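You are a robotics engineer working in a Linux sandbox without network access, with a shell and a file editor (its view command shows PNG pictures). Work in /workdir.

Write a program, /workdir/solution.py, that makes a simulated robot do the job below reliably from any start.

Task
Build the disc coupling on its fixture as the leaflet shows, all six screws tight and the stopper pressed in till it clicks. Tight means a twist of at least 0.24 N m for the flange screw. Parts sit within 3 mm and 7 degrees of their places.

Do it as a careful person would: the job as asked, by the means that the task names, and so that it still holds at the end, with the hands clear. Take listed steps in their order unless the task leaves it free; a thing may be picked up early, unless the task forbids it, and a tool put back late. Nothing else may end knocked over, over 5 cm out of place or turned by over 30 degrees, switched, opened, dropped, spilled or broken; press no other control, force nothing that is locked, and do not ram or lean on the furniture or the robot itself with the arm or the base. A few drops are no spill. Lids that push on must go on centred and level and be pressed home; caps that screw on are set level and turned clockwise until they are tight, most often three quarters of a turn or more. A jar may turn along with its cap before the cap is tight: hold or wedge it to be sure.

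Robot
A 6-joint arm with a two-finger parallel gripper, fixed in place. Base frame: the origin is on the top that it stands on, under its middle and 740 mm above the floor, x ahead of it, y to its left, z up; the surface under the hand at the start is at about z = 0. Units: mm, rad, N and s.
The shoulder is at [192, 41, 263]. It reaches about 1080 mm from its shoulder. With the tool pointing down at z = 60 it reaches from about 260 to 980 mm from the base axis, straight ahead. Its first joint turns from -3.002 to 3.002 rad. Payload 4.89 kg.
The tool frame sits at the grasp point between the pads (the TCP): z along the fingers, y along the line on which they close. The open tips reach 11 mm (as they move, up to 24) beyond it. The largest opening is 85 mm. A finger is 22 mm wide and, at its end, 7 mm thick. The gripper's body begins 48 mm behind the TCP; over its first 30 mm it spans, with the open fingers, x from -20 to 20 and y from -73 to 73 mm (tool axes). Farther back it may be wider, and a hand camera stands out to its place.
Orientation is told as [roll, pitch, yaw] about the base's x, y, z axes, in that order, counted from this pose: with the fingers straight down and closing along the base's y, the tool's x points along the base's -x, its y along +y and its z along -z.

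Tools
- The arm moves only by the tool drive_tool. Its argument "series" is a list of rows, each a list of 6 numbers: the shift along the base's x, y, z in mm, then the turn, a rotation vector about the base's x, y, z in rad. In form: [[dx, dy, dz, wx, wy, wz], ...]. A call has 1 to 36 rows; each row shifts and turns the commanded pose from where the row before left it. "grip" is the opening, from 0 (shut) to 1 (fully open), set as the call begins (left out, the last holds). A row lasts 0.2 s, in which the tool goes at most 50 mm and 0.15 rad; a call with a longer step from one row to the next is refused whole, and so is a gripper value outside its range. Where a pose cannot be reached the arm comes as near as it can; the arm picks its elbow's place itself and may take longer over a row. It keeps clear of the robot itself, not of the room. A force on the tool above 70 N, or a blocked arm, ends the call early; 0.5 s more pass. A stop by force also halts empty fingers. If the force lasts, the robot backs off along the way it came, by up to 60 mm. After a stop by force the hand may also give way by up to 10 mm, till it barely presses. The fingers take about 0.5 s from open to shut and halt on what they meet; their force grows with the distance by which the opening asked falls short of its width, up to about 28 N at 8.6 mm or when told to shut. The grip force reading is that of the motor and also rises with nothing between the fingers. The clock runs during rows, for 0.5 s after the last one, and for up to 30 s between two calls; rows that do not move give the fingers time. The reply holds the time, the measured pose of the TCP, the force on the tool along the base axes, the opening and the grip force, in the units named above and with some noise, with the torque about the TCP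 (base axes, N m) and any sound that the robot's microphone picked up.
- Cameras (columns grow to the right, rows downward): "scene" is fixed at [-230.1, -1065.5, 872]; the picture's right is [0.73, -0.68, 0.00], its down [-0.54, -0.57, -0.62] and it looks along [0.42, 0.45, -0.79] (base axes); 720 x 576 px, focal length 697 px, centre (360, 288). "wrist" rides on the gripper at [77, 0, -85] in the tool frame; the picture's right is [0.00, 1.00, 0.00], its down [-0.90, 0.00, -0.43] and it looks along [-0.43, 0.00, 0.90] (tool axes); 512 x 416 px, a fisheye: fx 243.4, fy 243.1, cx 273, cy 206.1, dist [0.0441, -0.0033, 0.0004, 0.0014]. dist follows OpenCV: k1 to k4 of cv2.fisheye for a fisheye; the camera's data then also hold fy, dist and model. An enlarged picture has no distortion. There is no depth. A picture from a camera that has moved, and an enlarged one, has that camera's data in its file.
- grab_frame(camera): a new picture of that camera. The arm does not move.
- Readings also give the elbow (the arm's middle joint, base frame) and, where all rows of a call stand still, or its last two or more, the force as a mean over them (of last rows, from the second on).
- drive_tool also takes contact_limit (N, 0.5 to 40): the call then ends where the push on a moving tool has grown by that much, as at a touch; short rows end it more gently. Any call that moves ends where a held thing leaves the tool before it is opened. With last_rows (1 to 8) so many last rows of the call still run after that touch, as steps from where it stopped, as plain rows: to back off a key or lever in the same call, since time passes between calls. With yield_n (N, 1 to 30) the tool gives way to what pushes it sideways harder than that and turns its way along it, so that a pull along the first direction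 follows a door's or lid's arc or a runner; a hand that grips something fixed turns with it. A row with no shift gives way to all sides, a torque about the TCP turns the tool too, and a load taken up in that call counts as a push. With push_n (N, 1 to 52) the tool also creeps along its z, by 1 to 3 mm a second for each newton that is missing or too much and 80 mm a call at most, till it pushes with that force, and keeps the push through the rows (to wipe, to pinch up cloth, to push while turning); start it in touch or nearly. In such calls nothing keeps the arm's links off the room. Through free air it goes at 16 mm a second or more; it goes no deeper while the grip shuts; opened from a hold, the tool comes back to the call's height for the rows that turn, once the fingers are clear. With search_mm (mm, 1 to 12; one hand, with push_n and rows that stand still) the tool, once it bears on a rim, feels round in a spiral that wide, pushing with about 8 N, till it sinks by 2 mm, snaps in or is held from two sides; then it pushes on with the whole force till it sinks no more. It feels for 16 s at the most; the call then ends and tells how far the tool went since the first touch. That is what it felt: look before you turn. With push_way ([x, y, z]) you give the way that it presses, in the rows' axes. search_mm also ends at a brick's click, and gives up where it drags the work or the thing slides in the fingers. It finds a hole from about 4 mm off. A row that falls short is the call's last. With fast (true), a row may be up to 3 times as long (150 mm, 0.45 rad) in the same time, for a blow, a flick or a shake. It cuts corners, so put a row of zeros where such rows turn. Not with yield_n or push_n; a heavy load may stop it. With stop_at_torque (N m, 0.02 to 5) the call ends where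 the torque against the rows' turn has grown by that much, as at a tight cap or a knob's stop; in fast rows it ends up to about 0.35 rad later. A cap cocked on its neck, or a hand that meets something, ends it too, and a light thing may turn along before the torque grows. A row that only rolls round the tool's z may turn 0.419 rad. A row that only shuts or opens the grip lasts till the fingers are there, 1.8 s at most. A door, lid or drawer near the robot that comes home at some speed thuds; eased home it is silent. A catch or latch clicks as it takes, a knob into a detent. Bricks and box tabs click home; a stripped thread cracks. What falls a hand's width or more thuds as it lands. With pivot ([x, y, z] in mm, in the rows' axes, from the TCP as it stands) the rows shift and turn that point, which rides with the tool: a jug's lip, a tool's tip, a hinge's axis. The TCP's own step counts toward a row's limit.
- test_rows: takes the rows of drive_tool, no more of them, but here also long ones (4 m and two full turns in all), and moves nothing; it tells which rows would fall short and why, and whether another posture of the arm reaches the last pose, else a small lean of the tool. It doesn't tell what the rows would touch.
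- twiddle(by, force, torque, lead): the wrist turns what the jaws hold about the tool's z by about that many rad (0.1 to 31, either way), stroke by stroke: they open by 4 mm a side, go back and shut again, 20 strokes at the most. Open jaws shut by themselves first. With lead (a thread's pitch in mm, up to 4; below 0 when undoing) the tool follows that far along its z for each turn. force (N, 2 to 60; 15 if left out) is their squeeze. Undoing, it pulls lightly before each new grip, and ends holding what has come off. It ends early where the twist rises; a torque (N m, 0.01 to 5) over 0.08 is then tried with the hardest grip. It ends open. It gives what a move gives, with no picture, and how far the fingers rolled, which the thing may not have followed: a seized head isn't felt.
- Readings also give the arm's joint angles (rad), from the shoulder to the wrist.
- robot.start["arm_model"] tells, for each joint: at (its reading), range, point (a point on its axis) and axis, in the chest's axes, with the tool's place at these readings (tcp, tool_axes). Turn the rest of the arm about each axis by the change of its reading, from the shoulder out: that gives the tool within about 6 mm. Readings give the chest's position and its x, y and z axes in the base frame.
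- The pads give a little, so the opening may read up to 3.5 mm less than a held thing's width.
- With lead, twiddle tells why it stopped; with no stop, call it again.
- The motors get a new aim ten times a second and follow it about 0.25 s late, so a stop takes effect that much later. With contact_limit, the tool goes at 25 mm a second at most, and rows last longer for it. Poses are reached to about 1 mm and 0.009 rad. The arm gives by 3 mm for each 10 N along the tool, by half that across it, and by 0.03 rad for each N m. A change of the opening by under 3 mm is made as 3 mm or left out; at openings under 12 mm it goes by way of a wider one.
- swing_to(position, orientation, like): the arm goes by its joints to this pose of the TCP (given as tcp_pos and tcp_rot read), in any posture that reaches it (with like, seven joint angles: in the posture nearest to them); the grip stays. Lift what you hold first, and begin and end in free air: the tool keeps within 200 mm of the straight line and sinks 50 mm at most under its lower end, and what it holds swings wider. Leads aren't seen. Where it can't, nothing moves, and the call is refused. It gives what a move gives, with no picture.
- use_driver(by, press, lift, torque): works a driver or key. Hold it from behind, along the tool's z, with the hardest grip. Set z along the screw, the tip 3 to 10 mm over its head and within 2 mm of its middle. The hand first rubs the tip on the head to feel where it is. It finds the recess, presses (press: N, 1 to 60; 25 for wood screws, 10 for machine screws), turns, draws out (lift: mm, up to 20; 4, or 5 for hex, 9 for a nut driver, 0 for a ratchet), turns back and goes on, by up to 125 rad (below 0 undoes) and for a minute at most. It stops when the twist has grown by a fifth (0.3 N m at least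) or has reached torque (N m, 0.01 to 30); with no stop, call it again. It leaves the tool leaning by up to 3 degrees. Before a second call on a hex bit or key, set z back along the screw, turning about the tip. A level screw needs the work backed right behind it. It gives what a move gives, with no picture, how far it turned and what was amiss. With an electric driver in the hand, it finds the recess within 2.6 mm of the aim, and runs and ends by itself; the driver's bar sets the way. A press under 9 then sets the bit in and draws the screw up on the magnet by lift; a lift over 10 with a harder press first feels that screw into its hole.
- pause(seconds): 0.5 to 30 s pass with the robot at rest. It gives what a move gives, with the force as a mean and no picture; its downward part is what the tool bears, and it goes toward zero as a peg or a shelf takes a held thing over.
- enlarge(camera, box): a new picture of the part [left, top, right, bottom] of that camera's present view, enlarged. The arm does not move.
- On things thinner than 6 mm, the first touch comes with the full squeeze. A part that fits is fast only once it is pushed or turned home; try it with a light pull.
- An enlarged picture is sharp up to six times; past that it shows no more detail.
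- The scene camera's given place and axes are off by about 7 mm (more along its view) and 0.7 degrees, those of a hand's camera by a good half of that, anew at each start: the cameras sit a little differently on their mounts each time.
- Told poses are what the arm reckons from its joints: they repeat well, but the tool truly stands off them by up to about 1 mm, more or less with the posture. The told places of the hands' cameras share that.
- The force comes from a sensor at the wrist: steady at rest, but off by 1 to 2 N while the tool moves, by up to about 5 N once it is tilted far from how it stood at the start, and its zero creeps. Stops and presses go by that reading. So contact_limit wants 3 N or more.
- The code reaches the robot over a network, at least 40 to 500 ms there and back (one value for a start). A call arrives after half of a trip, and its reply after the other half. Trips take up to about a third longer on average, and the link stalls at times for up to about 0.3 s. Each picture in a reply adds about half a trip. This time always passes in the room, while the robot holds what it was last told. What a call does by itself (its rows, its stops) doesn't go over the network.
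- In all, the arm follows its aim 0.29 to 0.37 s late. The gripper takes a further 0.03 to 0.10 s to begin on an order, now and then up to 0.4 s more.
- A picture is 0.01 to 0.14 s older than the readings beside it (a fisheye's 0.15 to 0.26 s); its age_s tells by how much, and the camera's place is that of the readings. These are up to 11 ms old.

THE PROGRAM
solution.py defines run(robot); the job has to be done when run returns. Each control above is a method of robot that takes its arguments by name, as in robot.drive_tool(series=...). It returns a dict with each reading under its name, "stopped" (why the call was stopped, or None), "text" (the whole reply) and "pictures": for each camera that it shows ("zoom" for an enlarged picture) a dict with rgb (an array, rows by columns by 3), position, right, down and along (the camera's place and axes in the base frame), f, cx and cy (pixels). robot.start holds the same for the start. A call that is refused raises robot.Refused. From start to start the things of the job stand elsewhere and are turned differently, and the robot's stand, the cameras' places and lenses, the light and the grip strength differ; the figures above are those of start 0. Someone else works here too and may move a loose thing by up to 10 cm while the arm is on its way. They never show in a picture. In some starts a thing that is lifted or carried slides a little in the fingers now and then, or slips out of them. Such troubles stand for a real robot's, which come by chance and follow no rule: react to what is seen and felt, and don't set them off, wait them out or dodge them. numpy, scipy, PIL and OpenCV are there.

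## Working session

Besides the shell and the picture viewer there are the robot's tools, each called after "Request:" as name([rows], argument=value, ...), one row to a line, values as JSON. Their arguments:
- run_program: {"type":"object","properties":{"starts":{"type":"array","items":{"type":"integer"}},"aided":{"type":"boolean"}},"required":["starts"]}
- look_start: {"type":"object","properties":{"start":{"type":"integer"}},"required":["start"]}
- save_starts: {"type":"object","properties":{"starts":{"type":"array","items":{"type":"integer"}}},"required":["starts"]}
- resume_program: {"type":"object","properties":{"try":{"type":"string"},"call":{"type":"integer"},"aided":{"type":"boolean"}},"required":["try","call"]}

Start 0 reads:
time: 0.0
tcp_pos: [366.0, -524.8, 293.9]
tcp_rot: [0.0, 0.0, 0.0]
contact_force: [0.0, 0.0, 0.0]
torque: [0.0, 0.0, 0.0]
width: 85.1
gripper_force: 0.2
joint angles: [-1.265, 0.297, 0.0, 1.621, 1.918, 1.571, -1.265]
elbow: [104.0, -115.9, 670.1]
chest position: [0.2, -0.0, 262.9]
chest axes: [[1.0, 0.0, 0.0], [0.0, 1.0, 0.0], [0.0, 0.0, 1.0]]
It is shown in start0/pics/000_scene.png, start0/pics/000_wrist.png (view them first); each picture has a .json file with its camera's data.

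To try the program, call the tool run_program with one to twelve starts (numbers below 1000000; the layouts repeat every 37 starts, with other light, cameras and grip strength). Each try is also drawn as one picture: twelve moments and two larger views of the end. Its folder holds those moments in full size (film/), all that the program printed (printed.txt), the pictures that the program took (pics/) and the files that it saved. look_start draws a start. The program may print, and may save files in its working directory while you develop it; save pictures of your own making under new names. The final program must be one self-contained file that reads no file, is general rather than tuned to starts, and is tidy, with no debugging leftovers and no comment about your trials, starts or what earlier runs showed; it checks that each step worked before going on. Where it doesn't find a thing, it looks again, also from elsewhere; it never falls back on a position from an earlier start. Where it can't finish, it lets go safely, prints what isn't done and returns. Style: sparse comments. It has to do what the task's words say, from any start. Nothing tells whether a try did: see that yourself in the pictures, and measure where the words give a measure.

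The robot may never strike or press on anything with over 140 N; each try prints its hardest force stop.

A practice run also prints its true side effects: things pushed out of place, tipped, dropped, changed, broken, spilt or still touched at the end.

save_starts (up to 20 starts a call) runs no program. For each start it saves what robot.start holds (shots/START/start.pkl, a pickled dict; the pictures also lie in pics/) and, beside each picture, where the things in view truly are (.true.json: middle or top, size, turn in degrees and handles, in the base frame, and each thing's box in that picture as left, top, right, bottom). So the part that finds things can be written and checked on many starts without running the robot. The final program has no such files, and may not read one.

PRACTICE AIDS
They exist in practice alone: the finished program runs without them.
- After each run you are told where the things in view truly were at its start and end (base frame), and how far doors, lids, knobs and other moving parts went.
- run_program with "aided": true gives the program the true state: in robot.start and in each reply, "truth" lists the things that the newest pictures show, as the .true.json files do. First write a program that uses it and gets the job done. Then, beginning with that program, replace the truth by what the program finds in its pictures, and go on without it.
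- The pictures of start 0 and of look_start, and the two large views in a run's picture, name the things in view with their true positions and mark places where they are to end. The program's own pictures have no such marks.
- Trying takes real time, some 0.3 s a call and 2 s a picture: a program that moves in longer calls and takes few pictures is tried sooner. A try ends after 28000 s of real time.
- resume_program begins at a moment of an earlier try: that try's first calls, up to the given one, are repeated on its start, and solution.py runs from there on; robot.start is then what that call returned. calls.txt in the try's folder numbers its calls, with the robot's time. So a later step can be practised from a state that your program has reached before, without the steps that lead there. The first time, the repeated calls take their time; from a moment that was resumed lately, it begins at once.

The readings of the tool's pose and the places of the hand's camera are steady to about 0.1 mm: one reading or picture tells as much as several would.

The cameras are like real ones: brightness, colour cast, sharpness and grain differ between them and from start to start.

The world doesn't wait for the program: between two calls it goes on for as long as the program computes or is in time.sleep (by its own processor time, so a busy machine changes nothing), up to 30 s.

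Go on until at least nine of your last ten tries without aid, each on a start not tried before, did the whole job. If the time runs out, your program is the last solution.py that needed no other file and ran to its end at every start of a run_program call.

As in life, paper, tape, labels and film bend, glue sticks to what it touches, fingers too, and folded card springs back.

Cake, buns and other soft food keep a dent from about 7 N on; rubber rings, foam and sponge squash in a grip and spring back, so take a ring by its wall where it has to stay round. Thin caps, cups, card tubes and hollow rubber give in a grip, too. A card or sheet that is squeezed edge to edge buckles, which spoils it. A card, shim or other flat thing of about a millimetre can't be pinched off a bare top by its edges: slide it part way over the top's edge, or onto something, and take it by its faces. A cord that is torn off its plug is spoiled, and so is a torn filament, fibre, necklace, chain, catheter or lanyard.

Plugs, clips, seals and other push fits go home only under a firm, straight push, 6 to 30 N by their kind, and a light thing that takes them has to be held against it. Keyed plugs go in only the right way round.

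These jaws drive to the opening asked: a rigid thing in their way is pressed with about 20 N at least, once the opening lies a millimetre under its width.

```bash
cd /workdir; ls -laR . | head -50; cat start0/pics/*.json; nproc; free -g; python3 --version
```

```text
.:
total 16
drwxr-xr-x  4 agent agent 4096 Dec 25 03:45 .
drwxr-xr-x 22 root  root  4096 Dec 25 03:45 ..
drwxr-xr-x  2 agent agent 4096 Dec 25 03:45 pics
drwxr-xr-x  3 agent agent 4096 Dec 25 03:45 start0

./pics:
total 8
drwxr-xr-x 2 agent agent 4096 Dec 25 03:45 .
drwxr-xr-x 4 agent agent 4096 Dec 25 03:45 ..

./start0:
total 12
drwxr-xr-x 3 agent agent 4096 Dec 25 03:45 .
drwxr-xr-x 4 agent agent 4096 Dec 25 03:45 ..
drwxr-xr-x 2 agent agent 4096 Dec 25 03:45 pics

./start0/pics:
total 1020
drwxr-xr-x 2 agent agent   4096 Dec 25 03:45 .
drwxr-xr-x 3 agent agent   4096 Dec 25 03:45 ..
-rw-r--r-- 1 agent agent    197 Jan  1  1970 000_scene.json
-rw-r--r-- 1 agent agent 686684 Jan  1  1970 000_scene.png
-rw-r--r-- 1 agent agent    271 Jan  1  1970 000_wrist.json
-rw-r--r-- 1 agent agent 339201 Jan  1  1970 000_wrist.png
{"position": [-230.1, -1065.5, 872.0], "right": [0.729, -0.6845, 0.0], "down": [-0.5382, -0.5733, -0.6178], "along": [0.4229, 0.4504, -0.7863], "f": 696.9, "cx": 360.0, "cy": 288.0, "age_s": 0.097}{"position": [288.9, -525.2, 378.7], "right": [0.0007, 1.0, -0.0002], "down": [0.9025, -0.0005, 0.4308], "along": [0.4308, -0.0005, -0.9025], "f": 243.4, "cx": 273.0, "cy": 206.1, "fy": 243.1, "dist": [0.0441, -0.0033, 0.0004, 0.0014], "model": "fisheye", "age_s": 0.215}2
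               total        used        free      shared  buff/cache   available
Mem:               3           0           3           0           0           3
Swap:              0           0           0
Python 3.13.15
```

View /workdir/start0/pics/000_scene.png

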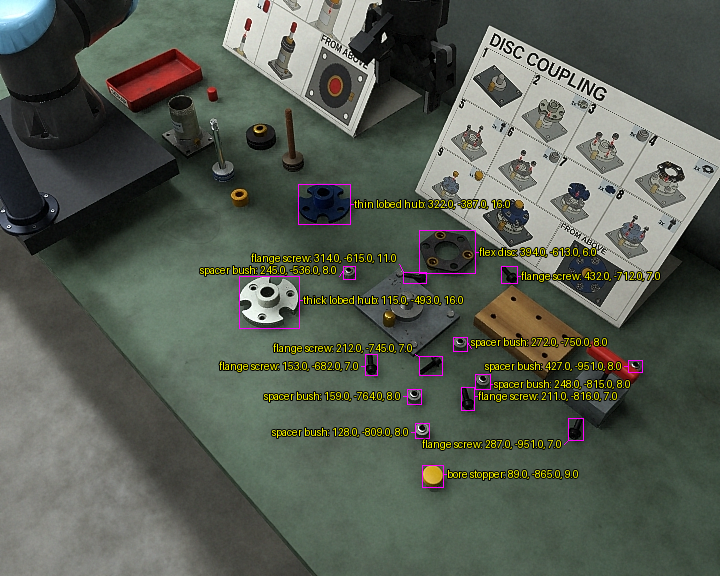

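View /workdir/start0/pics/000_wrist.png

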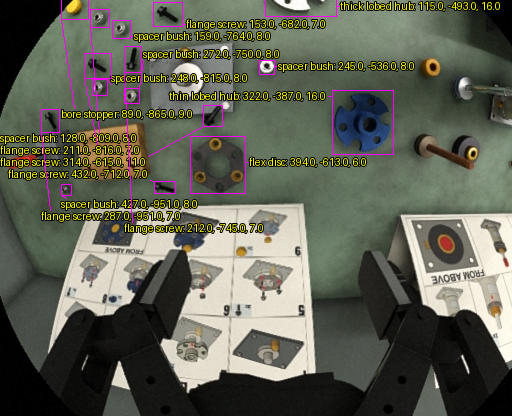

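Request:
save_starts(starts=[0,1,2,3,4,5,6,7,8,9,10,11,12,13,14,15,16,17,18,19])

```text
shots/0: start.pkl, pics/000_scene.true.json, pics/000_wrist.true.json
shots/1: start.pkl, pics/000_scene.true.json, pics/000_wrist.true.json
shots/2: start.pkl, pics/000_scene.true.json, pics/000_wrist.true.json
shots/3: start.pkl, pics/000_scene.true.json, pics/000_wrist.true.json
shots/4: start.pkl, pics/000_scene.true.json, pics/000_wrist.true.json
shots/5: start.pkl, pics/000_scene.true.json, pics/000_wrist.true.json
shots/6: start.pkl, pics/000_scene.true.json, pics/000_wrist.true.json
shots/7: start.pkl, pics/000_scene.true.json, pics/000_wrist.true.json
shots/8: start.pkl, pics/000_scene.true.json, pics/000_wrist.true.json
shots/9: start.pkl, pics/000_scene.true.json, pics/000_wrist.true.json
shots/10: start.pkl, pics/000_scene.true.json, pics/000_wrist.true.json
shots/11: start.pkl, pics/000_scene.true.json, pics/000_wrist.true.json
shots/12: start.pkl, pics/000_scene.true.json, pics/000_wrist.true.json
shots/13: start.pkl, pics/000_scene.true.json, pics/000_wrist.true.json
shots/14: start.pkl, pics/000_scene.true.json, pics/000_wrist.true.json
shots/15: start.pkl, pics/000_scene.true.json, pics/000_wrist.true.json
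shots/16: start.pkl, pics/000_scene.true.json, pics/000_wrist.true.json
shots/17: start.pkl, pics/000_scene.true.json, pics/000_wrist.true.json
shots/18: start.pkl, pics/000_scene.true.json, pics/000_wrist.true.json
shots/19: start.pkl, pics/000_scene.true.json, pics/000_wrist.true.json
```

```bash
cd /workdir; ls -R shots | head -30; ls pics | head; pip list 2>/dev/null
```

```text
shots:
0
1
10
11
12
13
14
15
16
17
18
19
2
3
4
5
6
7
8
9

shots/0:
pics
start.pkl

shots/0/pics:
000_scene.json
000_scene.png
000_scene.true.json
```

```bash
cd /workdir; cat shots/0/pics/000_scene.true.json; echo; python3 -c "
import pickle
d=pickle.load(open('shots/0/start.pkl','rb'))
for k,v in d.items():
    if k=='pictures':
        for c,p in v.items(): print(c,{a:(b if a!='rgb' else b.shape) for a,b in p.items()})
    else: print(k,v)
import cv2,scipy,numpy,PIL
print(cv2.__version__,scipy.__version__,numpy.__version__,PIL.__version__)
"; python3 -c "import torch" ; python3 -c "import matplotlib"; python3 -c "import sklearn"; which gcc g++ cc
```

```text
{"time_s": 0.0, "things": [{"name": "thick lobed hub", "centre": [115.0, -493.0, 16.0], "size": [92.0, 91.0, 32.0], "yaw": -115.0, "tilt": 0, "foot_top_z": [0.0, 32.0], "box": [239, 276, 299, 328]}, {"name": "flex disc", "centre": [394.0, -613.0, 6.0], "size": [83.0, 92.0, 12.0], "yaw": -89.0, "tilt": 0, "foot_top_z": [0.0, 12.0], "box": [419, 230, 475, 273]}, {"name": "thin lobed hub", "centre": [322.0, -387.0, 16.0], "size": [92.0, 91.0, 32.0], "yaw": 75.0, "tilt": 0, "foot_top_z": [0.0, 32.0], "box": [298, 184, 350, 224]}, {"name": "spacer bush", "centre": [248.0, -815.0, 8.0], "size": [19.0, 19.0, 16.0], "yaw": -18.0, "tilt": 0, "foot_top_z": [0.0, 16.0], "box": [475, 374, 490, 389]}, {"name": "spacer bush", "centre": [128.0, -809.0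, 8.0], "size": [19.0, 19.0, 16.0], "yaw": -124.0, "tilt": 0, "foot_top_z": [0.0, 16.0], "box": [415, 423, 429, 438]}, {"name": "spacer bush", "centre": [245.0, -536.0, 8.0], "size": [19.0, 19.0, 16.0], "yaw": -100.0, "tilt": 0, "foot_top_z": [0.0, 16.0], "box": [343, 266, 355, 279]}, {"name": "spacer bush", "centre": [272.0, -750.0, 8.0], "size": [19.0, 19.0, 16.0], "yaw": -147.0, "tilt": 0, "foot_top_z": [0.0, 16.0], "box": [453, 337, 467, 351]}, {"name": "spacer bush", "centre": [427.0, -951.0, 8.0], "size": [19.0, 19.0, 16.0], "yaw": -162.0, "tilt": 0, "foot_top_z": [0.0, 16.0], "box": [628, 360, 642, 372]}, {"name": "spacer bush", "centre": [159.0, -764.0, 8.0], "size": [19.0, 19.0, 16.0], "yaw": 65.0, "tilt": 0, "foot_top_z": [0.0, 16.0], "box": [407, 389, 421, 404]}, {"name": "flange screw", "centre": [432.0, -712.0, 7.0], "size": [18.0, 18.0, 35.0], "yaw": 110.0, "tilt": 78, "foot_top_z": [-7.0, 21.0], "box": [501, 266, 517, 283]}, {"name": "flange screw", "centre": [211.0, -816.0, 7.0], "size": [18.0, 18.0, 35.0], "yaw": -21.0, "tilt": 78, "foot_top_z": [-9.0, 23.0], "box": [461, 387, 474, 410]}, {"name": "flange screw", "centre": [314.0, -615.0, 11.0], "size": [18.0, 18.0, 35.0], "yaw": -62.0, "tilt": 105, "foot_top_z": [-2.0, 25.0], "box": [403, 272, 426, 283]}, {"name": "flange screw", "centre": [153.0, -682.0, 7.0], "size": [18.0, 18.0, 35.0], "yaw": 123.0, "tilt": 78, "foot_top_z": [-9.0, 23.0], "box": [365, 354, 377, 375]}, {"name": "flange screw", "centre": [287.0, -951.0, 7.0], "size": [18.0, 18.0, 35.0], "yaw": -26.0, "tilt": 78, "foot_top_z": [-7.0, 21.0], "box": [568, 418, 583, 440]}, {"name": "flange screw", "centre": [212.0, -745.0, 7.0], "size": [18.0, 18.0, 35.0], "yaw": -116.0, "tilt": 78, "foot_top_z": [-9.0, 23.0], "box": [419, 356, 442, 375]},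 {"name": "bore stopper", "centre": [89.0, -865.0, 9.0], "size": [26.0, 26.0, 18.0], "yaw": -16.0, "tilt": 0, "foot_top_z": [0.0, 18.0], "box": [422, 465, 443, 487]}]}
stopped None
text time: 0.0
tcp_pos: [366.0, -524.8, 293.9]
tcp_rot: [0.0, 0.0, 0.0]
contact_force: [0.0, 0.0, 0.0]
torque: [0.0, 0.0, 0.0]
width: 85.1
gripper_force: 0.2
joint angles: [-1.265, 0.297, 0.0, 1.621, 1.918, 1.571, -1.265]
elbow: [104.0, -115.9, 670.1]
chest position: [0.2, -0.0, 262.9]
chest axes: [[1.0, 0.0, 0.0], [0.0, 1.0, 0.0], [0.0, 0.0, 1.0]]
time 0.0
tcp_pos [366.0, -524.8, 293.9]
tcp_rot [0.0, 0.0, 0.0]
contact_force [0.0, 0.0, 0.0]
torque [0.0, 0.0, 0.0]
width 85.1
gripper_force 0.2
joint angles [-1.265, 0.297, 0.0, 1.621, 1.918, 1.571, -1.265]
elbow [104.0, -115.9, 670.1]
chest position [0.2, -0.0, 262.9]
chest axes [[1.0, 0.0, 0.0], [0.0, 1.0, 0.0], [0.0, 0.0, 1.0]]
scene {'position': array([ -230.1, -1065.5,   872. ]), 'right': array([ 0.729 , -0.6845,  0.    ]), 'down': array([-0.5382, -0.5733, -0.6178]), 'along': array([ 0.4229,  0.4504, -0.7863]), 'f': 696.9, 'cx': 360.0, 'cy': 288.0, 'age_s': 0.097, 'rgb': (576, 720, 3)}
wrist {'position': array([ 288.9, -525.2,  378.7]), 'right': array([ 7.e-04,  1.e+00, -2.e-04]), 'down': array([ 9.025e-01, -5.000e-04,  4.308e-01]), 'along': array([ 4.308e-01, -5.000e-04, -9.025e-01]), 'f': 243.4, 'cx': 273.0, 'cy': 206.1, 'fy': 243.1, 'dist': array([ 0.0441, -0.0033,  0.0004,  0.0014]), 'model': 'fisheye', 'age_s': 0.215, 'rgb': (416, 512, 3)}
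arm_model {'at': [-1.26536, 0.29618, 0.0, 1.62211, 1.91794, 1.5708, -1.26554], 'range': [[-2.96706, 2.96706], [-1.65806, 1.95477], [0.0, 0.0], [0.03491, 2.86234], [-1.15192, 4.76475], [-2.96706, 2.96706], [-3.05433, 3.05433]], 'point': [[60.0, 0.0, 0.0], [191.6, 41.5, 0.0], [191.6, 41.5, 0.0], [104.0, -116.2, 406.5], [214.8, -467.7, 273.1], [335.9, -429.5, 273.1], [365.9, -524.9, 173.0]], 'axis': [[0.0, 0.0, 1.0], [0.9537, 0.3006, 0.0], [0.0, 0.0, 0.0], [0.9537, 0.3006, 0.0], [-0.9537, -0.3006, 0.0], [-0.3006, 0.9537, 0.0003], [-0.0002, 0.0003, -1.0]], 'slides': [False, False, False, False, False, False, False], 'tcp': [365.9, -524.8, 31.0], 'tool_axes': [[-1.0, -0.0001, 0.0002], [-0.0001, 1.0, 0.0003], [-0.0002, 0.0003, -1.0]]}
4.12.0 1.16.1 2.3.5 12.3.0Traceback (most recent call last):
  File "<string>", line 1, in <module>
    import torch
ModuleNotFoundError: No module named 'torch'
Traceback (most recent call last):
  File "<string>", line 1, in <module>
    import matplotlib
ModuleNotFoundError: No module named 'matplotlib'
Traceback (most recent call last):
  File "<string>", line 1, in <module>
    import sklearn
ModuleNotFoundError: No module named 'sklearn'
which: no gcc in (/usr/local/sbin:/usr/local/bin:/usr/sbin:/usr/bin:/sbin:/bin)
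which: no g++ in (/usr/local/sbin:/usr/local/bin:/usr/sbin:/usr/bin:/sbin:/bin)
which: no cc in (/usr/local/sbin:/usr/local/bin:/usr/sbin:/usr/bin:/sbin:/bin)
```

Request:
save_starts(starts=[20,21,22,23,24,25,26,27,28,29,30,31,32,33,34,35,36])

```text
shots/20: start.pkl, pics/000_scene.true.json, pics/000_wrist.true.json
shots/21: start.pkl, pics/000_scene.true.json, pics/000_wrist.true.json
shots/22: start.pkl, pics/000_scene.true.json, pics/000_wrist.true.json
shots/23: start.pkl, pics/000_scene.true.json, pics/000_wrist.true.json
shots/24: start.pkl, pics/000_scene.true.json, pics/000_wrist.true.json
shots/25: start.pkl, pics/000_scene.true.json, pics/000_wrist.true.json
shots/26: start.pkl, pics/000_scene.true.json, pics/000_wrist.true.json
shots/27: start.pkl, pics/000_scene.true.json, pics/000_wrist.true.json
shots/28: start.pkl, pics/000_scene.true.json, pics/000_wrist.true.json
shots/29: start.pkl, pics/000_scene.true.json, pics/000_wrist.true.json
shots/30: start.pkl, pics/000_scene.true.json, pics/000_wrist.true.json
shots/31: start.pkl, pics/000_scene.true.json, pics/000_wrist.true.json
shots/32: start.pkl, pics/000_scene.true.json, pics/000_wrist.true.json
shots/33: start.pkl, pics/000_scene.true.json, pics/000_wrist.true.json
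shots/34: start.pkl, pics/000_scene.true.json, pics/000_wrist.true.json
shots/35: start.pkl, pics/000_scene.true.json, pics/000_wrist.true.json
shots/36: start.pkl, pics/000_scene.true.json, pics/000_wrist.true.json
```

```bash
cd /workdir; mkdir -p dev v; cat > dev/mont.py <<'E'
import sys,cv2,numpy as np
def mont(files,cols,out,scale=1.0,label=True):
    ims=[cv2.imread(f) if isinstance(f,str) else f for f in files]
    h=max(i.shape[0] for i in ims);w=max(i.shape[1] for i in ims)
    rows=(len(ims)+cols-1)//cols
    M=np.zeros((rows*h,cols*w,3),np.uint8)
    for k,i in enumerate(ims):
        r,c=divmod(k,cols);M[r*h:r*h+i.shape[0],c*w:c*w+i.shape[1]]=i
        if label and isinstance(files[k],str): cv2.putText(M,files[k][-28:],(c*w+4,r*h+14),0,0.45,(0,255,255),1)
    if scale!=1: M=cv2.resize(M,None,fx=scale,fy=scale,interpolation=cv2.INTER_AREA if scale<1 else cv2.INTER_CUBIC)
    cv2.imwrite(out,M)
if __name__=='__main__':
    mont(sys.argv[4:],int(sys.argv[2]),sys.argv[1],float(sys.argv[3]))
E
python3 dev/mont.py v/a.png 3 0.9 shots/{1,2,3,4,5,6}/pics/000_scene.png
python3 dev/mont.py v/b.png 3 0.9 shots/{7,8,9,10,11,12}/pics/000_scene.png
```

```text
(no output)
```

View /workdir/v/a.png

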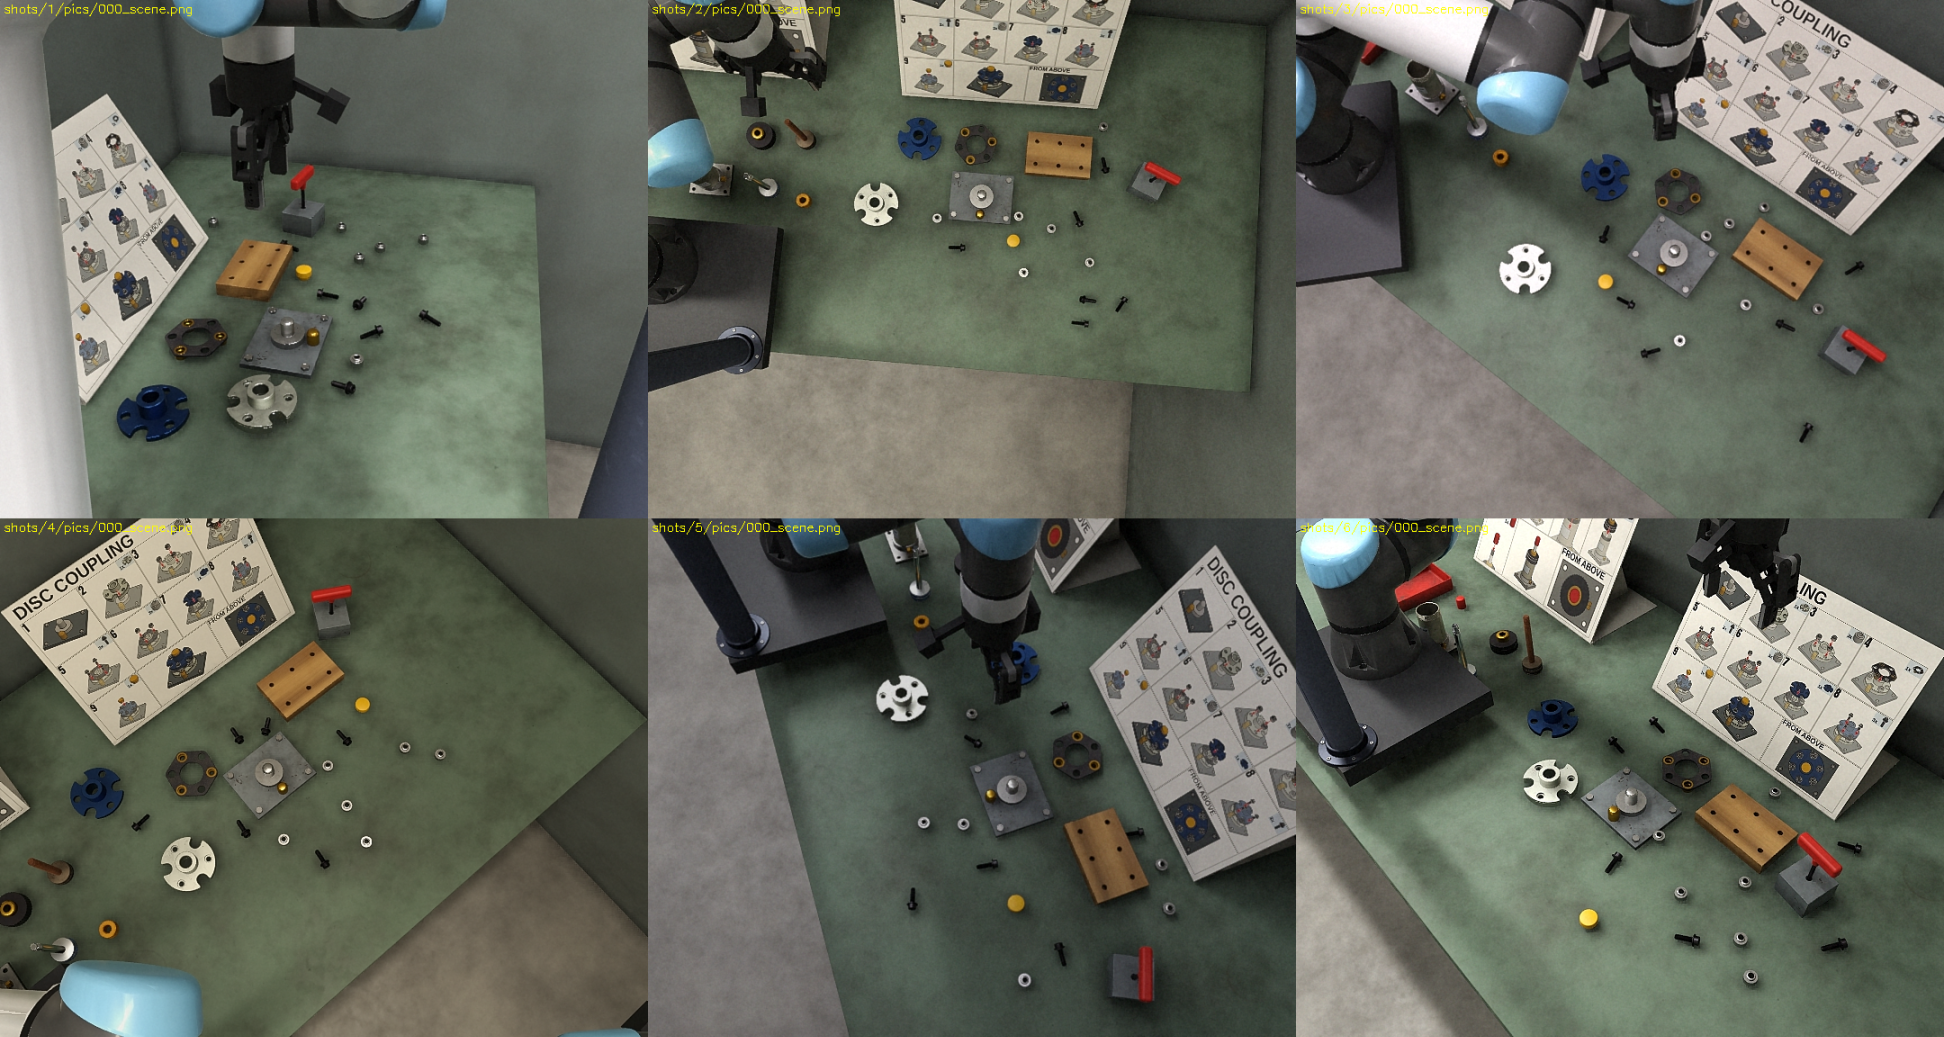

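View /workdir/v/b.png

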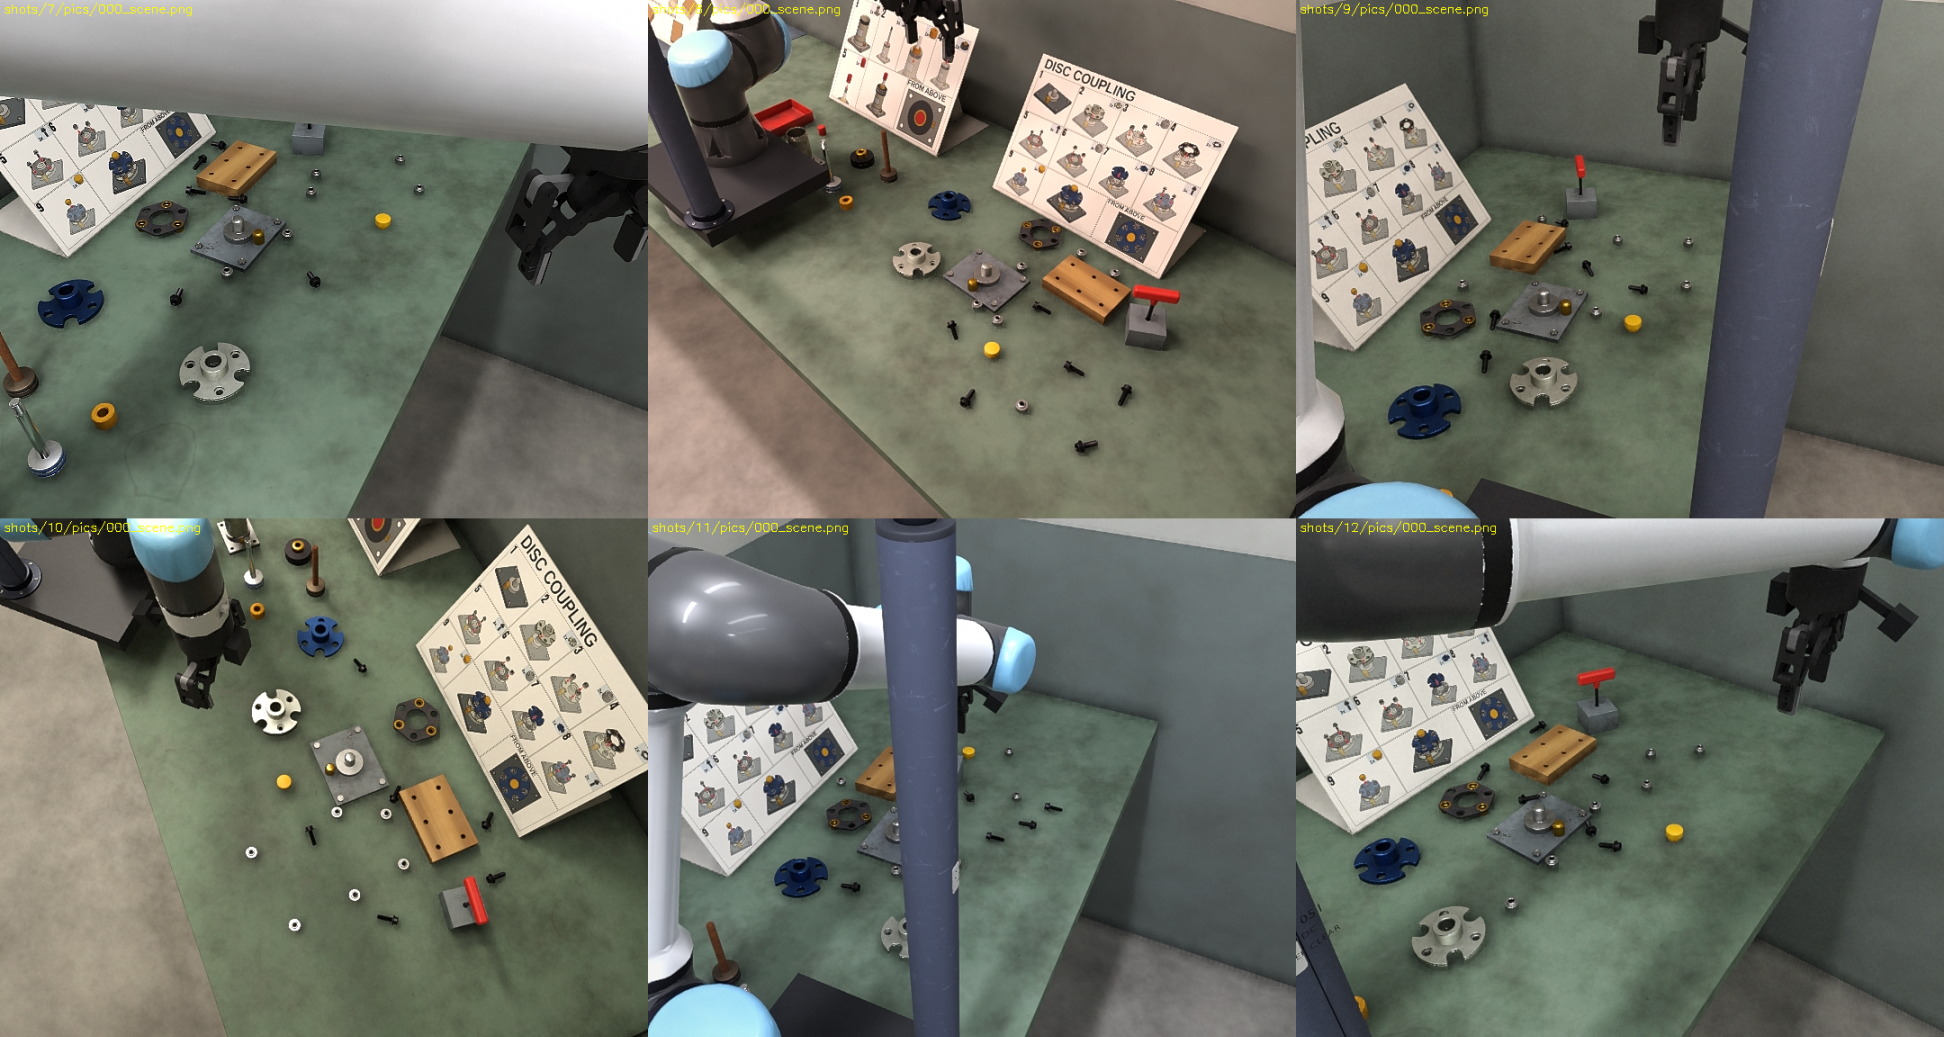

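```bash
cd /workdir; cat > solution.py <<'E'
import numpy as np
def run(robot):
    for b in ([460,40,590,144],[560,80,690,184],[620,110,720,190],[430,95,560,199],[520,140,650,244],[590,170,720,274],[410,150,540,254],[520,220,650,324],
              [345,250,475,354],[225,250,345,346],[265,160,385,256],[390,205,510,301],[470,270,600,374],[550,330,670,426],[350,340,470,436],[380,420,500,516]):
        r=robot.enlarge(camera='scene',box=b)
    print(r['text'])
    print({k:(v if k!='rgb' else v.shape) for k,v in r['pictures']['zoom'].items()})
    r=robot.enlarge(camera='wrist',box=[150,130,290,244])
    print(r['text'])
    print({k:(v if k!='rgb' else v.shape) for k,v in r['pictures']['zoom'].items()})
    print([m for m in dir(robot) if not m.startswith('_')])
E
python3 - <<'E'
import json,pickle,numpy as np
for s in range(37):
    d=pickle.load(open(f'/workdir/shots/{s}/start.pkl','rb'))
    T={}
    for c in('scene','wrist'):
        for t in json.load(open(f'/workdir/shots/{s}/pics/000_{c}.true.json'))['things']:
            T[(t['name'],tuple(t['centre']))]=t
    names=[k[0] for k in T]
    g=lambda n:[ (t['centre'],t['yaw']) for k,t in T.items() if k[0]==n]
    print(s,d['tcp_pos'],d['tcp_rot'],d['scene']['position'],len(T),g('thick lobed hub'),g('flex disc'),g('thin lobed hub'),set(names)-{'thick lobed hub','flex disc','thin lobed hub','spacer bush','flange screw','bore stopper'})
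E
```

```text
Traceback (most recent call last):
  File "<stdin>", line 10, in <module>
KeyError: 'scene'
```

Request:
run_program(starts=[0])

```text
start 0: the program ran to its end; ended at 12 s after 17 calls; force stops 0; side effects: none; picture: runs/003_start0/film.png
truly, at the start (base frame, mm): thick lobed hub middle [115.0, -493.0, 16.0], turned -115.0 degrees; flex disc middle [394.0, -613.0, 6.0], turned -89.0 degrees; thin lobed hub middle [322.0, -387.0, 16.0], turned 75.0 degrees; spacer bush middle [248.0, -815.0, 8.0], turned -18.0 degrees; spacer bush middle [128.0, -809.0, 8.0], turned -124.0 degrees; spacer bush middle [245.0, -536.0, 8.0], turned -100.0 degrees; spacer bush middle [272.0, -750.0, 8.0], turned -147.0 degrees; spacer bush middle [427.0, -951.0, 8.0], turned -162.0 degrees; spacer bush middle [159.0, -764.0, 8.0], turned 65.0 degrees; flange screw middle [432.0, -712.0, 7.0], turned 110.0 degrees; flange screw middle [211.0, -816.0, 7.0], turned -21.0 degrees; flange screw middle [314.0, -615.0, 11.0], turned -62.0 degrees; flange screw middle [153.0, -682.0, 7.0], turned 123.0 degrees; flange screw middle [287.0, -951.0, 7.0], turned -26.0 degrees; flange screw middle [212.0, -745.0, 7.0], turned -116.0 degrees; bore stopper middle [89.0, -865.0, 9.0], turned -16.0 degrees
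truly, at the end (base frame, mm): thick lobed hub middle [115.0, -493.0, 16.0], turned -115.0 degrees; flex disc middle [394.0, -613.0, 6.0], turned -89.0 degrees; thin lobed hub middle [322.0, -387.0, 16.0], turned 75.0 degrees; spacer bush middle [248.0, -815.0, 8.0], turned -18.0 degrees; spacer bush middle [128.0, -809.0, 8.0], turned -124.0 degrees; spacer bush middle [245.0, -536.0, 8.0], turned -100.0 degrees; spacer bush middle [272.0, -750.0, 8.0], turned -147.0 degrees; spacer bush middle [427.0, -951.0, 8.0], turned -162.0 degrees; spacer bush middle [159.0, -764.0, 8.0], turned 65.0 degrees; flange screw middle [432.0, -712.0, 7.0], turned 110.0 degrees; flange screw middle [211.0, -816.0, 7.0], turned -21.0 degrees; flange screw middle [314.0, -615.0, 11.0], turned -62.0 degrees; flange screw middle [153.0, -682.0, 7.0], turned 123.0 degrees; flange screw middle [287.0, -951.0, 7.0], turned -26.0 degrees; flange screw middle [212.0, -745.0, 7.0], turned -116.0 degrees; bore stopper middle [89.0, -865.0, 9.0], turned -16.0 degrees
6.00 times; it has an f, cx and cy of its own
{'position': array([ -230.1, -1065.5,   872. ]), 'right': array([ 0.729 , -0.6845,  0.    ]), 'down': array([-0.5382, -0.5733, -0.6178]), 'along': array([ 0.4229,  0.4504, -0.7863]), 'f': 4181.2, 'cx': -120.0, 'cy': -792.0, 'age_s': 0.073, 'rgb': (576, 720, 3)}
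3.31 times; it has an f, cx and cy of its own
{'position': array([ 288.9, -525.2,  378.8]), 'right': array([ 6.e-04,  1.e+00, -2.e-04]), 'down': array([ 9.025e-01, -5.000e-04,  4.308e-01]), 'along': array([ 4.308e-01, -5.000e-04, -9.025e-01]), 'f': 805.4, 'cx': 453.8, 'cy': 328.0, 'age_s': 0.214, 'rgb': (512, 512, 3)}
['Refused', 'start']
```

```bash
cd /workdir; ls runs/003_start0 runs/003_start0/*; cat runs/003_start0/calls.txt; cat runs/003_start0/printed.txt; P=runs/003_start0/pics; python3 dev/mont.py v/a.png 2 1 $(ls $P/*zoom.png | head -4); python3 dev/mont.py v/b.png 2 1 $(ls $P/*zoom.png | head -8|tail -4);  python3 dev/mont.py v/c.png 3 0.9 $(ls $P/*zoom.png | tail -9)
```

```text
runs/003_start0/calls.txt
runs/003_start0/film.png
runs/003_start0/printed.txt
runs/003_start0/solution.py

runs/003_start0:
calls.txt
film
film.png
pics
printed.txt
solution.py

runs/003_start0/film:
00_0s.png
01_0s.png
02_5s.png
03_5s.png
04_5s.png
05_5s.png
06_11s.png
07_11s.png
08_11s.png
09_11s.png
10_12s.png
11_12s.png

runs/003_start0/pics:
000_scene.json
000_scene.png
000_wrist.json
000_wrist.png
001_zoom.json
001_zoom.png
002_zoom.json
002_zoom.png
003_zoom.json
003_zoom.png
004_zoom.json
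004_zoom.png
005_zoom.json
005_zoom.png
006_zoom.json
006_zoom.png
007_zoom.json
007_zoom.png
008_zoom.json
008_zoom.png
010_zoom.json
010_zoom.png
011_zoom.json
011_zoom.png
012_zoom.json
012_zoom.png
013_zoom.json
013_zoom.png
014_zoom.json
014_zoom.png
015_zoom.json
015_zoom.png
016_zoom.json
016_zoom.png
017_zoom.json
017_zoom.png
019_zoom.json
019_zoom.png
1 0.3 s enlarge
2 1.0 s enlarge
3 1.7 s enlarge
4 2.5 s enlarge
5 3.1 s enlarge
6 3.8 s enlarge
7 4.5 s enlarge
8 5.3 s enlarge
9 6.0 s enlarge
10 6.7 s enlarge
11 7.3 s enlarge
12 8.1 s enlarge
13 8.8 s enlarge
14 9.4 s enlarge
15 10.2 s enlarge
16 10.9 s enlarge
17 11.7 s enlarge
6.00 times; it has an f, cx and cy of its own
{'position': array([ -230.1, -1065.5,   872. ]), 'right': array([ 0.729 , -0.6845,  0.    ]), 'down': array([-0.5382, -0.5733, -0.6178]), 'along': array([ 0.4229,  0.4504, -0.7863]), 'f': 4181.2, 'cx': -120.0, 'cy': -792.0, 'age_s': 0.073, 'rgb': (576, 720, 3)}
3.31 times; it has an f, cx and cy of its own
{'position': array([ 288.9, -525.2,  378.8]), 'right': array([ 6.e-04,  1.e+00, -2.e-04]), 'down': array([ 9.025e-01, -5.000e-04,  4.308e-01]), 'along': array([ 4.308e-01, -5.000e-04, -9.025e-01]), 'f': 805.4, 'cx': 453.8, 'cy': 328.0, 'age_s': 0.214, 'rgb': (512, 512, 3)}
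['Refused', 'start']
```

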